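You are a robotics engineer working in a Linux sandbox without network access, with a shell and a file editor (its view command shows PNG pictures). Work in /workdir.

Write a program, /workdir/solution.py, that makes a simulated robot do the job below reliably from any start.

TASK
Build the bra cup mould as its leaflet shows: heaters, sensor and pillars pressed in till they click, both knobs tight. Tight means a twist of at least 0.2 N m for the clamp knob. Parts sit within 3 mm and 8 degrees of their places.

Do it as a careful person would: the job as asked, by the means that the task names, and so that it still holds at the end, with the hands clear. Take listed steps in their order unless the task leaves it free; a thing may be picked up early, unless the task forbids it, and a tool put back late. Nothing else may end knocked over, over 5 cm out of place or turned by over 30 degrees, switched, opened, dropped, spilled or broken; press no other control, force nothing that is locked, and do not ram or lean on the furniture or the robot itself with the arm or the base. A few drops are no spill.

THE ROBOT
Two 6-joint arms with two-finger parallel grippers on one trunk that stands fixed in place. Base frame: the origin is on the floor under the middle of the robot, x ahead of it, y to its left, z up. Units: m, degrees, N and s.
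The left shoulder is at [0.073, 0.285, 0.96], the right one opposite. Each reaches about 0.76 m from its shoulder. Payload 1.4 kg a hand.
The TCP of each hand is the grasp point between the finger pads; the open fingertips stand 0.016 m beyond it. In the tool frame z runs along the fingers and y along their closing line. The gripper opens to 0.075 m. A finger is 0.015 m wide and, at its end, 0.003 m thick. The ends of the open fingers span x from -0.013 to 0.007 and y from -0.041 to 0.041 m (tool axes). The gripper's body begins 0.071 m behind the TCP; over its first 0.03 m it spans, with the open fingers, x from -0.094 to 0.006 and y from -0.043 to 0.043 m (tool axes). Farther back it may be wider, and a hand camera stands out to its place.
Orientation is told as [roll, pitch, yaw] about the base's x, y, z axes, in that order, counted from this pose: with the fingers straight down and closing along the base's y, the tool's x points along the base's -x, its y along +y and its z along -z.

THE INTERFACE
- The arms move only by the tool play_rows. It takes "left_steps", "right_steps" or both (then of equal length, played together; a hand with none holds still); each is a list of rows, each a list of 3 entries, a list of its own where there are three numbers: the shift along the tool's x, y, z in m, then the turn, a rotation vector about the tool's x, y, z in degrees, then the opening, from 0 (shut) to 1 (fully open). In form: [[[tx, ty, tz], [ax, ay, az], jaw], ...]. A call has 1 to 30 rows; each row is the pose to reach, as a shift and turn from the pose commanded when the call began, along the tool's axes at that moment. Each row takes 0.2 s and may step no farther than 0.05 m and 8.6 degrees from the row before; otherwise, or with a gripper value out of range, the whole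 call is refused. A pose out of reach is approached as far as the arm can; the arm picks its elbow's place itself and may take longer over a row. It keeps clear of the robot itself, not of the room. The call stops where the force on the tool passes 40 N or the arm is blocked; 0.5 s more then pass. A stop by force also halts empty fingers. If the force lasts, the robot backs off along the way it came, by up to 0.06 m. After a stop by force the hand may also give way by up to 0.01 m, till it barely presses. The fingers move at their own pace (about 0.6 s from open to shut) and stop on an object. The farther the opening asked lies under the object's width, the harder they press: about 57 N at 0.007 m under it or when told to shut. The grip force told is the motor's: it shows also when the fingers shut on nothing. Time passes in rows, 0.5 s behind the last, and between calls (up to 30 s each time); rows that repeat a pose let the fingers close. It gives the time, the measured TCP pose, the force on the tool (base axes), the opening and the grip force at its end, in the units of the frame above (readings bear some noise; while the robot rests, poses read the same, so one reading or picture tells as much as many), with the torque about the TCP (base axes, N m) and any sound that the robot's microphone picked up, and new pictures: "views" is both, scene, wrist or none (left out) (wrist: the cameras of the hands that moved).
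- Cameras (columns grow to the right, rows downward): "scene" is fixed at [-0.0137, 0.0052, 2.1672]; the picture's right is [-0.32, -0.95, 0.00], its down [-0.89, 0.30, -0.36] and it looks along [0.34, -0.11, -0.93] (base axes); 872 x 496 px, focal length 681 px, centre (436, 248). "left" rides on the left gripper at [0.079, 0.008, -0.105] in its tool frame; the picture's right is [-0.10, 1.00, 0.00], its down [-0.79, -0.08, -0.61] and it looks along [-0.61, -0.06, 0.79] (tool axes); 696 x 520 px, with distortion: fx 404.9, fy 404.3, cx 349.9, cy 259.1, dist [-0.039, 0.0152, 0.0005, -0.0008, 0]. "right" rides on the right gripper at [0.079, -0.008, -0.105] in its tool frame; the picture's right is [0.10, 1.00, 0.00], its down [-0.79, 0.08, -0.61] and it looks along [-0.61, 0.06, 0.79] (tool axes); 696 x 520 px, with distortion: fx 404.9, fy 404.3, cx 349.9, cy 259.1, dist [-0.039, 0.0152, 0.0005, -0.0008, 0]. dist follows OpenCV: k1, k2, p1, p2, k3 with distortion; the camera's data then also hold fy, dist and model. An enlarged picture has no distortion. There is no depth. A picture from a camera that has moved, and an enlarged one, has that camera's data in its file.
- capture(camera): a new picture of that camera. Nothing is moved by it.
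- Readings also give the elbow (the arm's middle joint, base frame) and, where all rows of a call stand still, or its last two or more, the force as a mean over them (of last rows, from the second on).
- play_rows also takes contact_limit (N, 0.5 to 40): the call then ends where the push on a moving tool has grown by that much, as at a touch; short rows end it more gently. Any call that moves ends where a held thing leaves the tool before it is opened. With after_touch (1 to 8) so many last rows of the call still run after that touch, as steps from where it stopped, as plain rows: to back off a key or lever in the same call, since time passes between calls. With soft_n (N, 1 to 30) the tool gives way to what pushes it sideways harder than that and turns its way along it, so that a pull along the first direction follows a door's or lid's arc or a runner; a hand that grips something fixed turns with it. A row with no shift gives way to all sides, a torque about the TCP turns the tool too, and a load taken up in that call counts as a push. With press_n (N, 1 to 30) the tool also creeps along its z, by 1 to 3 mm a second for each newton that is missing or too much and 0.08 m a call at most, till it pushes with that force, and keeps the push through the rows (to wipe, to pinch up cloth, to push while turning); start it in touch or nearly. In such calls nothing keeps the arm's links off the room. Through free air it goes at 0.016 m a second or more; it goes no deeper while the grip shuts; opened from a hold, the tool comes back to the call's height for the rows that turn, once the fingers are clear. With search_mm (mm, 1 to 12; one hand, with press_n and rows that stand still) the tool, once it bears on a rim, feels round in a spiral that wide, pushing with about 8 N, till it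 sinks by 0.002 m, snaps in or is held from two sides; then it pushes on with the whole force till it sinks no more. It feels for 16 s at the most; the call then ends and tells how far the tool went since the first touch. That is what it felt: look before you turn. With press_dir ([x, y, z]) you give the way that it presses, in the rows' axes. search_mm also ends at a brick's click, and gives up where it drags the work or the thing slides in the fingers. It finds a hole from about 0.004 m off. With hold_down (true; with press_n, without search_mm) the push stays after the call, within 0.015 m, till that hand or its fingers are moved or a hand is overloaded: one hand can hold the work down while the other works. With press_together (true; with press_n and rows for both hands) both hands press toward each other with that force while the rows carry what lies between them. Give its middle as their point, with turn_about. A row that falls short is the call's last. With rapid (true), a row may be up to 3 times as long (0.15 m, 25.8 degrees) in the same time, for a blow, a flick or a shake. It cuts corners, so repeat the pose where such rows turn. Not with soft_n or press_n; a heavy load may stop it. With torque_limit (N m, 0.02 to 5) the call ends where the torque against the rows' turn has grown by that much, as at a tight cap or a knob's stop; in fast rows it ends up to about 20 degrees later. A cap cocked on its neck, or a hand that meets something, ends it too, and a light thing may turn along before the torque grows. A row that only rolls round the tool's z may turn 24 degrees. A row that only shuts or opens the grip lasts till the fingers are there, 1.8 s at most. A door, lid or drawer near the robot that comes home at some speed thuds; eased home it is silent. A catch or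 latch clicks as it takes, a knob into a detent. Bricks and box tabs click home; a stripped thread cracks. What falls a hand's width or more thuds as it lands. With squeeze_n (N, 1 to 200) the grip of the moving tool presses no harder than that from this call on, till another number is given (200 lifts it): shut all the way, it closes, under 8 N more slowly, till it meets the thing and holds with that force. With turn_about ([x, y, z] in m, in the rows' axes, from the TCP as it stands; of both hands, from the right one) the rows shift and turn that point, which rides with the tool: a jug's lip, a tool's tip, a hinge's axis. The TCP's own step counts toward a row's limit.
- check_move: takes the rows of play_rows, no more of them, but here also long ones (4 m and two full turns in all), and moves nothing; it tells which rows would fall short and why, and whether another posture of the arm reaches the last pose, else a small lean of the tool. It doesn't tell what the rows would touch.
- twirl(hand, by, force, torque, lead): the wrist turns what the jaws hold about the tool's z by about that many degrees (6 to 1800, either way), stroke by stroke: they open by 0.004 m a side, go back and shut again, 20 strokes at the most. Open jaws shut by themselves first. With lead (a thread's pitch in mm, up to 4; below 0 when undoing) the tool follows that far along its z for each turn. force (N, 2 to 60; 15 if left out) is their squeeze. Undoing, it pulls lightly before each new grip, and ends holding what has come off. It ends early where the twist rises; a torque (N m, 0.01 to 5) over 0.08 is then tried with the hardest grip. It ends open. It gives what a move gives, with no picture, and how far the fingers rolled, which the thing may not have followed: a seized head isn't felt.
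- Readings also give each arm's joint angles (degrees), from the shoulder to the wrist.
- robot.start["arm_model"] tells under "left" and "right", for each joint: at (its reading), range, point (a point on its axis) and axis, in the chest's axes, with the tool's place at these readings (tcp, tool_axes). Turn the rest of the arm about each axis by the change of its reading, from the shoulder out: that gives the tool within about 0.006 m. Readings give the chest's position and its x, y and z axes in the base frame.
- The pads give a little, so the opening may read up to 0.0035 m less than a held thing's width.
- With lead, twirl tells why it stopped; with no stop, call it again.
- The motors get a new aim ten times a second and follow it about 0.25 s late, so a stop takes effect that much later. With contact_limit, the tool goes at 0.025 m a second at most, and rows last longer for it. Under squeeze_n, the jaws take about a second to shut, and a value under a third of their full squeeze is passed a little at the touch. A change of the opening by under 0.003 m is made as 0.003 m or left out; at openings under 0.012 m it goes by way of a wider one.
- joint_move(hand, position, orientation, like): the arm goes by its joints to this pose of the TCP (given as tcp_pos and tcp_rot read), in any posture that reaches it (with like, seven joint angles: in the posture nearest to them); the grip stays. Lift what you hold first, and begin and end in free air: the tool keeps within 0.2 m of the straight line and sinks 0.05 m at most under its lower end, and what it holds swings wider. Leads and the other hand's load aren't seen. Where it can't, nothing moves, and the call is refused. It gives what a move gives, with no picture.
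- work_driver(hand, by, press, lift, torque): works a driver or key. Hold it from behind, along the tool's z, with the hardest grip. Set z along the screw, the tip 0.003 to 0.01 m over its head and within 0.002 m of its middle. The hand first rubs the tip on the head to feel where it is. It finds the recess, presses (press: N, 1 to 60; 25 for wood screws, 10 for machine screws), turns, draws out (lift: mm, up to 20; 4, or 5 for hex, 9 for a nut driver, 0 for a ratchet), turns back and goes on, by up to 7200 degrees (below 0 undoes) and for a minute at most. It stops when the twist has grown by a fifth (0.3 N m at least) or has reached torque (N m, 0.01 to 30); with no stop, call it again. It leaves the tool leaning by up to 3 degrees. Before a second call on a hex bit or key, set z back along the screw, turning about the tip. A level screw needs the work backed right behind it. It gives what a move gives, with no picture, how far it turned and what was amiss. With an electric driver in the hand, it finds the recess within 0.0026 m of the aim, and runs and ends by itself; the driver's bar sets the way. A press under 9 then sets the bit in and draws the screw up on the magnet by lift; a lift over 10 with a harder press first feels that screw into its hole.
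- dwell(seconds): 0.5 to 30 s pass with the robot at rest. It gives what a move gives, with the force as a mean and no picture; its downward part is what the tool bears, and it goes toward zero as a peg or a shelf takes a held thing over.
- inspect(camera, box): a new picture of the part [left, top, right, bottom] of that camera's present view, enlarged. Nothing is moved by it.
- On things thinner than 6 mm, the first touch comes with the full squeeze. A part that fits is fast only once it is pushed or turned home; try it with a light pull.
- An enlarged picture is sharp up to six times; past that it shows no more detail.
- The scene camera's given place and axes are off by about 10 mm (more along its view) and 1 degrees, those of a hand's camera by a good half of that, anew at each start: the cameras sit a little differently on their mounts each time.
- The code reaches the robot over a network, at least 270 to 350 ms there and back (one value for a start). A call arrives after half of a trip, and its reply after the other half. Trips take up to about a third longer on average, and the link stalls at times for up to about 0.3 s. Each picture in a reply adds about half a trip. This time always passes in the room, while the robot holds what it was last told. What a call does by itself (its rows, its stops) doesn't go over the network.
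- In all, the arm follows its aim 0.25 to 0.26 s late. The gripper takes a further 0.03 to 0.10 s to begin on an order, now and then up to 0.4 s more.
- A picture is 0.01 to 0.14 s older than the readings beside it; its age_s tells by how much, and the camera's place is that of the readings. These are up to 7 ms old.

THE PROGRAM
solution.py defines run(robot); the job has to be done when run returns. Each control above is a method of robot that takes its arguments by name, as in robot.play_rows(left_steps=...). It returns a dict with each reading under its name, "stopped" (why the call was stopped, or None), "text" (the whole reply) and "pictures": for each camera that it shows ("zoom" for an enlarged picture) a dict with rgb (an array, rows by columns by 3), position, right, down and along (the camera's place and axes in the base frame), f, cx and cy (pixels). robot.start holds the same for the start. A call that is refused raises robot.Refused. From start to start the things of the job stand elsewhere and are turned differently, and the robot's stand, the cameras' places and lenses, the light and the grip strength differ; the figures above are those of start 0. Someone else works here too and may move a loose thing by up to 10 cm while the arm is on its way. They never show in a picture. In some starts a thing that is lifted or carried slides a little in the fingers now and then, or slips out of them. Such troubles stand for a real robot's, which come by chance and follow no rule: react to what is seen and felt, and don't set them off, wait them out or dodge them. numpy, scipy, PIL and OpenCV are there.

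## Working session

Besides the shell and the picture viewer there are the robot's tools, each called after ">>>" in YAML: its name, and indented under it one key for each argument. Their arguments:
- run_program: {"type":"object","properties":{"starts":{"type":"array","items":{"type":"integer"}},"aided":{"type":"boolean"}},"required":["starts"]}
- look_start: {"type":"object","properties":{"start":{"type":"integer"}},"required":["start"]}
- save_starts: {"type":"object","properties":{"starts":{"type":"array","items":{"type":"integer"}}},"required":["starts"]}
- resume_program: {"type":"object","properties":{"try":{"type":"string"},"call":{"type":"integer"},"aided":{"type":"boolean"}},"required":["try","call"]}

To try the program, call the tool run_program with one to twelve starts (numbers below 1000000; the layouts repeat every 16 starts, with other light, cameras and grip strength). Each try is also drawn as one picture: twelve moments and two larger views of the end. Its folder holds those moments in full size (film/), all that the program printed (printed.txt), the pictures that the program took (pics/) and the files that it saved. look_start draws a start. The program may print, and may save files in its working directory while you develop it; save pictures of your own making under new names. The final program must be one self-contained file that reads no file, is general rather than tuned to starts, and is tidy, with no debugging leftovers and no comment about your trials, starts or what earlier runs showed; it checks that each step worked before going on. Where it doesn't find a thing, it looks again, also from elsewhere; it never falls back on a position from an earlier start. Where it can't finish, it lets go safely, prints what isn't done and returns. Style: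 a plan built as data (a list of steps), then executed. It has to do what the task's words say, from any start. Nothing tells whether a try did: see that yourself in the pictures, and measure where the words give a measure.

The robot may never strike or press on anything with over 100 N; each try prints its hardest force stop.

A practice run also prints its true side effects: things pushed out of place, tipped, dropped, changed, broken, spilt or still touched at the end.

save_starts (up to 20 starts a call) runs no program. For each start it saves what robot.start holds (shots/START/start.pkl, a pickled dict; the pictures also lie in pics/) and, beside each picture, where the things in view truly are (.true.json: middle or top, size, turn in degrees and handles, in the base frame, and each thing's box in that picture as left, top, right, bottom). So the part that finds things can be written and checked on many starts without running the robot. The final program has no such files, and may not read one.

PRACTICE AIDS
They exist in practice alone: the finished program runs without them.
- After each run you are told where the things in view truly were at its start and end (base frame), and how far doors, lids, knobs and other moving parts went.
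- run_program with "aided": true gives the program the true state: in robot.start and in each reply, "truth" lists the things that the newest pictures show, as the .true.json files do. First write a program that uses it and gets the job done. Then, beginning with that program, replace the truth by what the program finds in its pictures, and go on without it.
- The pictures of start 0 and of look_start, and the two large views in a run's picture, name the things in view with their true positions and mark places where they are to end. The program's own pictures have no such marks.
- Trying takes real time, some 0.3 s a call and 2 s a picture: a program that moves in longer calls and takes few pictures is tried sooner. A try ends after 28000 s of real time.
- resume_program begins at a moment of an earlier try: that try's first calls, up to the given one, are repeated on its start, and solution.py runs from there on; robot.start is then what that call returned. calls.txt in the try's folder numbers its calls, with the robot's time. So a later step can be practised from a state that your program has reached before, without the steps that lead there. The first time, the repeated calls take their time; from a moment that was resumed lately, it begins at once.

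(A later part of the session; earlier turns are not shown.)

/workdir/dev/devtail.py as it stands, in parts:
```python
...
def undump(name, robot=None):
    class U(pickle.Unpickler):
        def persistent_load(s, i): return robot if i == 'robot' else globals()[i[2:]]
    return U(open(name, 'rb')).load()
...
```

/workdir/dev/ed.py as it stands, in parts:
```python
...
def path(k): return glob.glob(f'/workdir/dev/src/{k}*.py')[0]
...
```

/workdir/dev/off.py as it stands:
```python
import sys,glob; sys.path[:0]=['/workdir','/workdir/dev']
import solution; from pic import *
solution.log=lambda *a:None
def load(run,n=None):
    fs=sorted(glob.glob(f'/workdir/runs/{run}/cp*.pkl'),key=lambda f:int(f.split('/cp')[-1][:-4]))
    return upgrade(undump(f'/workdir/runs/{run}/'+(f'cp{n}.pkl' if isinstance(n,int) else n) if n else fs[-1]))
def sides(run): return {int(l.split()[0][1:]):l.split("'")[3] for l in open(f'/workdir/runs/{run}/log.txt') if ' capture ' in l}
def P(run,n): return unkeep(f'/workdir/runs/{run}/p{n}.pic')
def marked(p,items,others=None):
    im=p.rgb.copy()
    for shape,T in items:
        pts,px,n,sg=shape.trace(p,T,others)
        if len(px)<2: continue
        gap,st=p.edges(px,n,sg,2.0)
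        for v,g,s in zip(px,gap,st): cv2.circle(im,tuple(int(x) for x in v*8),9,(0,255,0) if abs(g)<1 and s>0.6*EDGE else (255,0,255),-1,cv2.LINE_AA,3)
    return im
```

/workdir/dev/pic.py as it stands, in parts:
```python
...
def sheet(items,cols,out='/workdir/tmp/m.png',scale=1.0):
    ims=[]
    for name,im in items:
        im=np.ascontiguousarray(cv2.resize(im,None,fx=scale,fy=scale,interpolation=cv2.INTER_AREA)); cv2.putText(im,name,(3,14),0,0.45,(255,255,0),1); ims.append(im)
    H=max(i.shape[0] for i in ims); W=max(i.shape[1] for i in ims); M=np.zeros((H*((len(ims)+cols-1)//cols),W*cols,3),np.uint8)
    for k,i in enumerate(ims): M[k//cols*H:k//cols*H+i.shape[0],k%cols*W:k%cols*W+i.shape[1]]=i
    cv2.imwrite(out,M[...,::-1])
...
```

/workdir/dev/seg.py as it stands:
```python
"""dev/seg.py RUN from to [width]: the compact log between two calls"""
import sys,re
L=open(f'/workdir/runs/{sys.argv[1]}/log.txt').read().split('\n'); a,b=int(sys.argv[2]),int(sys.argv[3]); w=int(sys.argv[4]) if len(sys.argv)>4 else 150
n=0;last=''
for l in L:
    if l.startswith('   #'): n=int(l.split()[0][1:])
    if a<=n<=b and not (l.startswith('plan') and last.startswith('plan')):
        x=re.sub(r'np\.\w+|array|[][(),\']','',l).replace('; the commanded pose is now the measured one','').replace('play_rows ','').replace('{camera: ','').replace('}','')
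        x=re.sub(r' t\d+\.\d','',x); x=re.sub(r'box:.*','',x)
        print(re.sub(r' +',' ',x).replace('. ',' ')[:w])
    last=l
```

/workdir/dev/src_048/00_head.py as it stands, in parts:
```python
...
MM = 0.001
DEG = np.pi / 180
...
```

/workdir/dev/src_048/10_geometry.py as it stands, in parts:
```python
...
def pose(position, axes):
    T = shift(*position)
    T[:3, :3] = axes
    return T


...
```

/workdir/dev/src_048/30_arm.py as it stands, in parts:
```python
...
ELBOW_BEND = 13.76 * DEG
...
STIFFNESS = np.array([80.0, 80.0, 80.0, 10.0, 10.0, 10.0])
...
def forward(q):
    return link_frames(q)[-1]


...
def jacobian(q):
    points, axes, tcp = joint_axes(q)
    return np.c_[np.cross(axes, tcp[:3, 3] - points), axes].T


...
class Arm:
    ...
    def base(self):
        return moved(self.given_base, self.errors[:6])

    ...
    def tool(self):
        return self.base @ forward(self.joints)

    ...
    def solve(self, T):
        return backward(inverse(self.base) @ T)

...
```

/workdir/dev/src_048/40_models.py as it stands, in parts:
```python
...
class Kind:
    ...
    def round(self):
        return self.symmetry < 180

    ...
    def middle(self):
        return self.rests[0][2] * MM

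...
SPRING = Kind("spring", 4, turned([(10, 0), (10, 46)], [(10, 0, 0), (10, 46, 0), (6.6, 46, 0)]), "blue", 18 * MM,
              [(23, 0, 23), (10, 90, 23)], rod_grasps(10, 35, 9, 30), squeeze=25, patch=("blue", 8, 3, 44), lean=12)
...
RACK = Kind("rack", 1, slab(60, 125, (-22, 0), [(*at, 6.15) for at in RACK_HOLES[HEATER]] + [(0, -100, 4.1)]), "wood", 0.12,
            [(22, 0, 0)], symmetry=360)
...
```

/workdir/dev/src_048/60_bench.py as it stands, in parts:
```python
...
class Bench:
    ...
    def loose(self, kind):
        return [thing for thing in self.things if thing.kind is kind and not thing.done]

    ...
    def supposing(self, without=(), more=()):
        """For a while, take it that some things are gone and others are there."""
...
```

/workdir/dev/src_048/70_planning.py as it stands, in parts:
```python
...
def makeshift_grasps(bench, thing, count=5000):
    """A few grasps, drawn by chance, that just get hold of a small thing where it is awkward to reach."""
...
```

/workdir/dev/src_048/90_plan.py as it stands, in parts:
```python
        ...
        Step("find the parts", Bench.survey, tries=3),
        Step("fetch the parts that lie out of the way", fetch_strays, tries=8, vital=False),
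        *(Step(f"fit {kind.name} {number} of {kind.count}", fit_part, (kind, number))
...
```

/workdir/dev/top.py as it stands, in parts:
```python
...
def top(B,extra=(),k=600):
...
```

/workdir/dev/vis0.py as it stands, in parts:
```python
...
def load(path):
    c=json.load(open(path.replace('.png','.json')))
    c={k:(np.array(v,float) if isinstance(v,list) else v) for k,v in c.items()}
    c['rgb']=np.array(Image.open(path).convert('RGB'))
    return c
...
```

```bash
cd /workdir; grep -n 'TROUBLE\|^stray\|^drag\|^room\|^locate' runs/048_start25/log.txt | cut -c1-150 | sed 's/fetch the parts that lie out of the way/fetch/'; grep -h 'force' runs/048_start25/log.txt | cut -c1-250;  grep -h 'force' runs/048_start18/log.txt | cut -c1-250; cat > tmp/r2.py <<'EOF'
import sys; sys.path[:0]=['/workdir/dev']
from world import *
B=load('048_start25',688); t=B.loose(SPRING)[0]; print(t.middle, [ (np.linalg.norm(t.middle[:2]-a.base[:2,3]).round(3), (a.errors[6:12]/DEG).round(1), (a.errors[:3]/MM).round(), (a.errors[3:6]/DEG).round(1)) for a in B.arms])
print(B.loose(RACK)[0].pose[:3,3], B.rack_home[:3,3], B.mould.pose[:3,3])
from top import top
sheet([('25',top(B,k=600))],1)
for without in ([],B.loose(RACK)):
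    with B.supposing(without): print([len(makeshift_grasps(B,t)) for _ in range(3)], len(makeshift_grasps(B,t,50000)))
EOF
python3 tmp/r2.py
```

```text
154:stray heater [ 727. -381.  748.]
156:room heater {'pillar0': -4, 'pillar1': -7, 'rack14': -6}
159:drag [-39. -23.   0.] gap 10.2 swept 0
180:locate rack 0.66 521 [-5.5  1.6  1.   0.1 -0.1 -2.8]
184:locate rack 0.61 393 [-4.9  3.2  0.8  0.1 -0.3 -2.7]
188:locate rack 0.62 428 [-5.6  2.2  0.5  0.  -0.3 -2.9]
190:room heater {'pillar0': -3}
237:stray spring [ 765. -445.  750.]
238:TROUBLE 163 fetch : no grasp takes a spring to its place @ fetch_strays>move_aside>move>make_room
241:stray spring [ 765. -445.  750.]
243:room spring {'pillar1': -17, 'pillar2': -1, 'rack17': -13}
268:TROUBLE 165 fetch : the rack can not be shifted out of the way @ fetch_strays>move_aside>move>make_room>shift_ra
271:stray spring [ 765. -445.  750.]
272:TROUBLE 167 fetch : no grasp takes a spring to its place @ fetch_strays>move_aside>move>make_room
275:stray spring [ 765. -445.  750.]
276:TROUBLE 169 fetch : no grasp takes a spring to its place @ fetch_strays>move_aside>move>make_room
279:stray spring [ 765. -445.  750.]
280:TROUBLE 171 fetch : no grasp takes a spring to its place @ fetch_strays>move_aside>move>make_room
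283:stray spring [ 765. -445.  750.]
284:TROUBLE 173 fetch : no grasp takes a spring to its place @ fetch_strays>move_aside>move>make_room
287:stray spring [ 765. -445.  750.]
288:TROUBLE 175 fetch : no grasp takes a spring to its place @ fetch_strays>move_aside>move>make_room
291:stray spring [ 765. -445.  750.]
292:TROUBLE 177 fetch : no grasp takes a spring to its place @ fetch_strays>move_aside>move>make_room
306:TROUBLE 183 fit heater 1 of 4 : the heater is not where it was @ fit_part>move>carry>approach
724:TROUBLE 443 fit pillar 1 of 4 : the pillar is not home @ fit_part
787:TROUBLE 481 fit pillar 1 of 4 : the pillar is not home @ fit_part
1154:TROUBLE 688 fit spring 4 of 4 : no grasp takes a spring to its place @ fit_part>move>make_room
1157:TROUBLE 690 fit spring 4 of 4 : no grasp takes a spring to its place @ fit_part>move>make_room
1160:TROUBLE 692 fit spring 4 of 4 : no grasp takes a spring to its place @ fit_part>move>make_room
1163:TROUBLE 694 fit spring 4 of 4 : no grasp takes a spring to its place @ fit_part>move>make_room
1167:room spring {'rack2': -13}
1168:TROUBLE 696 fit spring 4 of 4 : the rack can not be shifted out of the way @ fit_part>move>make_room>shift_rack
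1171:TROUBLE 698 fit spring 4 of 4 : no grasp takes a spring to its place @ fit_part>move>make_room
1174:TROUBLE 700 fit spring 4 of 4 : no grasp takes a spring to its place @ fit_part>move>make_room
1177:TROUBLE 702 fit spring 4 of 4 : no grasp takes a spring to its place @ fit_part>move>make_room
1180:TROUBLE 704 fit spring 4 of 4 : no grasp takes a spring to its place @ fit_part>move>make_room
1183:TROUBLE 706 fit spring 4 of 4 : no grasp takes a spring to its place @ fit_part>move>make_room
   #479 t1320.4 play_rows r n17 p[0.5986, -0.0868, 0.7838] F[0.0, 0.1, 0.7] w0.0 g0.2 stopped in row 8 (right hand): the force on the tool passed its limit at 56 N (the readings are from after the stop); the commanded pose is now the measured one
press 30  stopped in row 8 (right hand): the force on the tool passed its limit at 56 N (the readings are from after the stop); the commanded pose is now the measured one [-48.9 -20.7 -62.4]
   #516 t1392.6 play_rows r n16 p[0.6015, -0.0879, 0.7767] F[-0.3, 0.5, 1.0] w0.0 g0.0 heard: snap | stopped in row 8 (right hand): the force on the tool passed its limit at 50 N (the readings are from after the stop); the commanded pose is now the m
press 30 snap stopped in row 8 (right hand): the force on the tool passed its limit at 50 N (the readings are from after the stop); the commanded pose is now the measured one [-44.  -22.7 -69.6]
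   #344 t927.1 play_rows l n15 p[0.5991, 0.0203, 0.7622] F[-0.7, -0.1, 1.1] w0.0 g0.1 stopped in row 9 (left hand): the force on the tool passed its limit at 42 N (the readings are from after the stop); the commanded pose is now the measured one
press 24  stopped in row 9 (left hand): the force on the tool passed its limit at 42 N (the readings are from after the stop); the commanded pose is now the measured one [-47.2  30.4 -88.8]
[ 0.76 -0.44  0.75] [(np.float64(0.719), array([ 0. , -0.2,  0.2, -1.3,  0.8, -0.6]), array([-0., -0., -4.]), array([ 0.1, -1. ,  0. ])), (np.float64(1.016), array([ 0.1, -0.1,  0.1,  0.7,  1.4,  0.1]), array([12., -3., -7.]), array([ 0.4, -1.3,  0. ]))]
[ 0.62 -0.5   0.76] [ 0.64 -0.48  0.76] [ 0.6  -0.19  0.76]
[0, 0, 0] 0
[0, 0, 0] 1
```

```bash
cd /workdir; for s in 18 25; do echo == $s; awk '/^STEP fit pillar 1/,/^STEP fit pillar 3/' runs/048_start$s/log.txt | grep '^press\|^put\|^touch\|^TROUBLE\|^lowered\|^seize\|^STEP\|^sits' | sed 's/(the readings.*one//; s/; the commanded pose is now the measured one//; s/stopped in row//; s/  */ /g' | cut -c1-130; done; for r in runs/048_start*; do echo $r $(awk '/^STEP/{k=$3} /^press /{f=$2; if($3=="snap") printf("%s%s ",substr(k,1,1),f)} /^put (pillar|heater|sensor)/{if ($6=="snap" && !f) printf("%s- ",substr(k,1,1)); f=0} /^pressed/{printf("[tips] ")}' $r/log.txt); done
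```

```text
== 18
STEP fit pillar 1 of 4 309 cpu 100 wall 1550 MB 210 261
seize pillar right miss [ 1. -0.2 0.1 -0.1 0.1 -0.1] tilt 50
lowered 0.7
press 18 None [-1.3 2.4 -0.7]
press 24 9 (right hand): the arm was blocked [-3.2 2.3 -2.8]
press 28 9 (right hand): the arm was blocked [-4.2 3. -4.2]
put pillar height -3.5 heard 
sits pillar 0.65 92 [-1.7 1.4 -3.6] 0.2
touch [ 0.4 1.3 -1.8]
press 16 None [2. 2.1 1.5]
press 24 9 (left hand): the force on the tool passed its limit at 42 N [-47.2 30.4 -88.8]
pressed pillar [-46.8 31.6 -90.6 8.1 13.5 0.8]
TROUBLE 346 fit pillar 1 of 4 : the pillar is not home @ fit_part
sits pillar 0.66 108 [ 0.8 -0.4 -0.1] 0.6
touch [-0.9 -0.5 2.1]
press 16 None [-29.2 14.7 -59.2]
pressed pillar [-30.1 14.1 -57.2 4.3 8.1 0.1]
TROUBLE 357 fit pillar 1 of 4 : the pillar is not home @ fit_part
sits pillar 0.74 101 [ 0.7 -0.2 -0.3] 0.4
touch [ 2.5 -2.8 0.8]
touch [ 2. -0.7 0.5]
touch [0.3 0.4 1.2]
press 16 None [ 1.4 -2.6 0.4]
press 24 9 (right hand): the arm was blocked (hand on something outside) [-0.1 -6.5 -3.9]
press 30 10 (right hand): the arm was blocked (hand on something outside) [-43.6 -25. -68.4]
pressed pillar [-43.4 -24.6 -67.1 -5. 10.1 -0.5]
TROUBLE 374 fit pillar 1 of 4 : the pillar is not home @ fit_part
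sits pillar 0.66 103 [ 0.6 -0.2 0.1] 0.3
touch [2.9 1.4 0.9]
touch [ 3.5 1.4 -0.7]
touch [1. 1.3 1.8]
press 16 None [-24.3 18.1 -56.4]
pressed pillar [-23.3 19.4 -54.6 4.4 8.1 0.8]
TROUBLE 390 fit pillar 1 of 4 : the pillar is not home @ fit_part
seize pillar left miss [-2.8 1.7 0.4 -0.1 -0.4 0. ] tilt 50
lowered -0.5
press 18 None [0.6 0.7 0.3]
press 24 10 (left hand): the arm was blocked [-2.7 -1.4 -2.4]
press 28 snap 9 (left hand): the arm was blocked [-3.8 -3. -5.8]
put pillar height -6.4 heard snap
STEP fit pillar 2 of 4 440 cpu 108 wall 2047 MB 210 261
seize pillar right miss [ 0.3 -0.1 -0.5 0.1 0.2 -0.1] tilt 50
lowered 0.9
press 18 None [ 0.2 1.2 -0.6]
press 24 snap None [ 1.9 -0.3 -1.5]
put pillar height -0.6 heard snap
STEP fit pillar 3 of 4 464 cpu 110 wall 2155 MB 210 261
== 25
STEP fit pillar 1 of 4 408 cpu 168 wall 2074 MB 271 318
seize pillar right miss [-0.9 0.8 0.8 -0.1 -0.2 -0.2] tilt 34
lowered 1.0
press 18 None [ 0.9 -2.1 -1. ]
press 24 None [ 0.5 -1.7 -0.7]
press 28 9 (right hand): the arm was blocked [-0.5 -1.5 -3.7]
put pillar height -2.4 heard 
sits pillar 0.77 94 [0.4 0. 0.2] 0.6
touch [ 1.8 -0.3 1.4]
press 16 None [ 0.1 0.7 -0.1]
press 24 10 (right hand): the arm was blocked (hand on something outside) [ 2.9 -3. -0.1]
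press 30 None [-34.2 -17.7 -53.7]
pressed pillar [-32.4 -18.1 -52.2 -4.8 8.4 -1.6]
TROUBLE 443 fit pillar 1 of 4 : the pillar is not home @ fit_part
seize pillar right miss [-1.3 1.6 -0.7 -0.1 -0.2 -0. ] tilt 50
lowered 0.5
press 18 None [ 0.1 -0.3 -0.6]
press 24 10 (right hand): the arm was blocked [-0.7 -0.4 -1.4]
press 28 10 (right hand): the arm was blocked [-1.2 -0.8 -3.1]
put pillar height -2.6 heard 
sits pillar 0.59 96 [ 0.8 0. -0.2] 0.4
touch [ 0.1 -0.2 1.2]
press 16 None [-0.9 1.3 -1.9]
press 24 10 (right hand): the arm was blocked (hand on something outside) [ 0.5 0.9 -2.4]
press 30 8 (right hand): the force on the tool passed its limit at 56 N [-48.9 -20.7 -62.4]
pressed pillar [-48.8 -20.9 -61.3 -5.4 10.9 -0.5]
TROUBLE 481 fit pillar 1 of 4 : the pillar is not home @ fit_part
seize pillar right miss [-1.5 0.2 -1.2 0.3 -0.5 -0.1] tilt 50
lowered 1.4
press 18 None [-0.2 0.3 -0.2]
press 24 None [-0. -1.1 -0.4]
press 28 9 (right hand): the arm was blocked [-1.8 -0.3 -2.9]
put pillar height -1.4 heard 
sits pillar 0.63 97 [ 0.6 0. -0.1] 0.4
touch [-0.3 0. 0.5]
press 16 None [-1.5 -1.7 -1.2]
press 24 None [-0.1 -1.8 -2. ]
press 30 snap 8 (right hand): the force on the tool passed its limit at 50 N [-44. -22.7 -69.6]
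pressed pillar snap [-44.3 -22.6 -69.1 -5.6 11.2 -0.7]
STEP fit pillar 2 of 4 518 cpu 175 wall 2511 MB 271 318
seize pillar right miss [ 0.2 0.2 0.9 -0. -0.2 -0.1] tilt 39
lowered -1.7
press 18 None [ 0.1 -2.8 0.2]
press 24 snap None [ 2.3 1.2 -0.6]
put pillar height -2.3 heard snap
STEP fit pillar 3 of 4 543 cpu 177 wall 2609 MB 271 318
runs/048_start16 h28 h24 h28 h28 s28 p24 p24 p28 p24
runs/048_start17 h18 h24 h28 h18 s18 p30 [tips] p28 p24 p18
runs/048_start18 h18 h24 h24 h24 s24 [tips] [tips] [tips] [tips] [tips] p28 p24 p28 p30 [tips]
runs/048_start20 h24 h24 h28 h24 s36 [tips] p24 p18 p28 p18
runs/048_start21 h28 h24 h24 h30 [tips] s28 p24 p- p- p-
runs/048_start25 h28 h24 h24 h24 s28 [tips] [tips] p30 [tips] p24 p- p-
runs/048_start27 h24 h18 h28 h24 s28 p36 [tips] p30 [tips] p-
runs/048_start28 h24 h28 h28 h28 s18 p18 p18 p- p28
runs/048_start30 [tips] h36 [tips]
runs/048_start31 h24 h- h24
```

```bash
cd /workdir; cat > tmp/r3.py <<'EOF'
import sys; sys.path[:0]=['/workdir/dev']
from world import *
for run,lo,hi in (('048_start18',309,470),('048_start25',408,545),('048_start30',305,330),('048_start27',330,470)):
    for f in sorted(glob.glob(f'/workdir/runs/{run}/aim*.pkl'),key=lambda f:int(f.split('aim')[-1][:-4])):
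        n=int(f.split('aim')[-1][:-4])
        if not lo<=n<=hi: continue
        B=undump(f); arm,place=B.aim
        if place.host is not B.mould: continue
        q=arm.solve(place.tool(arm.grasp)); J=jacobian(q); out=''
        for F in (28,36):
            cmd=q-arm.errors[6:12]+J.T@np.r_[0,0,-F,0,0,0]/STIFFNESS
            c=np.clip(cmd,arm.limits[0]+.3*DEG,arm.limits[1]-.3*DEG); c[2]=max(c[2],ELBOW_BEND+4*DEG)
            w=np.linalg.solve(J.T,(c-q+arm.errors[6:12])*STIFFNESS)
            out+=f' | {F}: dev {np.linalg.norm((forward(c)-forward(q))[:3,3]):.3f} w {w.round(1)}'
        print(run[4:],n,arm.side[0],arm.held.kind.name,(q/DEG).round(),out)
EOF
python3 tmp/r3.py | sed 's/  */ /g'; python3 dev/seg.py 048_start25 420 434 200
```

```text
start18 321 r pillar [26. 65. 55. 11. -4. -3.] | 28: dev 0.288 w [ 0. 0. -28. -0. 0. 0.] | 36: dev 0.354 w [ 0. 0. -36. -0. 0. 0.]
start18 402 l pillar [-27. 68. 48. 14. 2. 1.] | 28: dev 0.283 w [ -0. 0. -28. -0. -0. 0.] | 36: dev 0.351 w [ -0. 0. -36. -0. -0. 0.]
start18 412 l pillar [-27. 69. 47. 14. 2. 1.] | 28: dev 0.283 w [ 0. -0. -28. 0. 0. -0.] | 36: dev 0.350 w [ 0. -0. -36. 0. 0. 0.]
start18 423 l pillar [-27. 68. 49. 12. 2. 1.] | 28: dev 0.286 w [ -0. 0. -28. -0. -0. 0.] | 36: dev 0.354 w [ -0. 0. -36. -0. -0. 0.]
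start18 453 r pillar [ 6. 50. 84. -3. 4. 4.] | 28: dev 0.260 w [ -0. 0. -28. -0. 0. -0.] | 36: dev 0.321 w [ -0. -0. -36. 0. -0. 0.]
start25 420 r pillar [26. 58. 73. -3. 21. 16.] | 28: dev 0.276 w [ -0. -0. -28. 0. -0. 0.] | 36: dev 0.343 w [ -0. -0. -36. 0. -0. 0.]
start25 458 r pillar [23. 60. 65. 6. 5. 5.] | 28: dev 0.272 w [ -0. -0. -28. 0. -0. 0.] | 36: dev 0.337 w [ -0. -0. -36. 0. -0. 0.]
start25 495 r pillar [23. 60. 64. 6. 6. 5.] | 28: dev 0.273 w [ -0. -0. -28. 0. -0. 0.] | 36: dev 0.338 w [ -0. -0. -36. 0. -0. 0.]
start25 530 r pillar [-1. 56. 67. 18. -0. -1.] | 28: dev 0.226 w [ -0. 0. -28. -0. -0. -0.] | 36: dev 0.280 w [ -0. 0. -36. -0. -0. -0.]
start30 315 l heater [-20. 60. 76. -8. 21. 14.] | 28: dev 0.260 w [ 0. -0. -28. -0. 0. -0.] | 36: dev 0.331 w [ -0. 0. -36. -0. -0. 0.]
start27 344 r pillar [43. 65. 54. 12. 10. 9.] | 28: dev 0.283 w [ -0. -0. -28. 0. -0. 0.] | 36: dev 0.349 w [ -0. -0. -36. 0. -0. 0.]
start27 387 r pillar [50. 57. 60. 33. 2. 4.] | 28: dev 0.191 w [ 0. 0. -28. -0. 0. -0.] | 36: dev 0.238 w [ -0. -0. -36. 0. -0. 0.]
start27 432 r pillar [ 30. 60. 57. 60. 14. -105.] | 28: dev 0.155 w [ -0. -0. -28. 0. -0. 0.] | 36: dev 0.194 w [ -0. -0. -36. 0. -0. 0.]
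start27 450 r pillar [ 15. 39. 94. 46. -15. 90.] | 28: dev 0.107 w [ 0. 0. -28. -0. 0. 0.] | 36: dev 0.135 w [ 0. 0. -36. -0. 0. 0.]
start27 470 l die [-15. 54. 67. 55. 9. -30.] | 28: dev 0.097 w [ 0. -0. -28. 0. 0. -0.] | 36: dev 0.124 w [ -0. 0. -36. -0. -0. 0.]
 #420 r n11 p0.646 -0.0509 0.8513 F-2.0 -1.4 -0.6 w0.0109 g52.8 
 #421 capture right
host plate 0.21 68 2.3 -0.9 1.7 0 -0 -0.3
 #422 inspect left 
watch plate 0.77 571 -5 -3.1 0.3 -0.3 -0.1 -0.6
held pillar 0.75 145 -0.9 -0.2 1.8 0 -0.4 -0 aside 1 endon 0
 #423 r n2 p0.6418 -0.0669 0.8381 F2.0 1.0 -1.9 w0.0109 g52.8 
 #424 r n1 p0.6456 -0.064 0.8404 F1.3 1.0 -0.9 w0.0109 g52.9 
 #425 r n8 p0.6402 -0.0646 0.8137 F2.7 1.4 -0.3 w0.0109 g52.4 
peck 0 -4.1 1.3 -13.1 drift 0 0 0.
 #426 r n4 p0.6391 -0.0651 0.8089 F-0.7 -1.2 7.2 w0.0109 g52.7 
peck 0 -2.2 1.8 -13.5 drift 0 0 0.
 #427 r n3 p0.6397 -0.0634 0.8101 F-3.2 -1.1 6.6 w0.0109 g52.4 
lowered 1.0
 #428 r n12 p0.6397 -0.0631 0.8105 F-2.1 -1.2 3.8 w0.0111 g53.4 
press 18 None 0.9 -2.1 -1 
 #429 r n15 p0.6399 -0.0643 0.8107 F-1.1 -1.1 6.0 w0.0111 g53.5 
press 24 None 0.5 -1.7 -0.7
 #430 r n15 p0.6398 -0.0635 0.8098 F-4.7 -1.9 4.1 w0.0111 g53.1 stopped in row 9 right hand: the arm was blocked
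press 28 stopped in row 9 right hand: the arm was blocked -0.5 -1.5 -3.7
put pillar height -2.4 heard 
 #431 r n1 p0.64 -0.0632 0.8128 F-1.6 -1.6 -0.6 w0.0111 g52.7 
 #432 r n9 p0.5904 -0.0644 0.8352 F2.0 1.4 -0.6 w0.0281 g0.0 
 #433 capture right
host plate 0.72 306 -2.5 -0.4 -1.6 -0.4 0.2 -0.2
sits pillar 0.77 94 0.4 0 0.2 0.6
 #434 joint_move r n0 p0.5893 -0.065 0.8332 F-1.3 -1.3 -0.3 w0.0281 g0.1 
```

```bash
cd /workdir; wc -l dev/src/*.py; ls runs | tail -15
```

```text
    24 dev/src/00_head.py
   130 dev/src/10_geometry.py
   328 dev/src/20_picture.py
   272 dev/src/30_arm.py
   192 dev/src/40_models.py
   172 dev/src/45_finding.py
   144 dev/src/50_motion.py
   427 dev/src/60_bench.py
   197 dev/src/70_planning.py
   358 dev/src/80_handling.py
   116 dev/src/82_room.py
    82 dev/src/85_knobs.py
   151 dev/src/90_plan.py
  2593 total
047_start3
047_start5
047_start6
047_start7
047_start8
048_start16
048_start17
048_start18
048_start20
048_start21
048_start25
048_start27
048_start28
048_start30
048_start31
```

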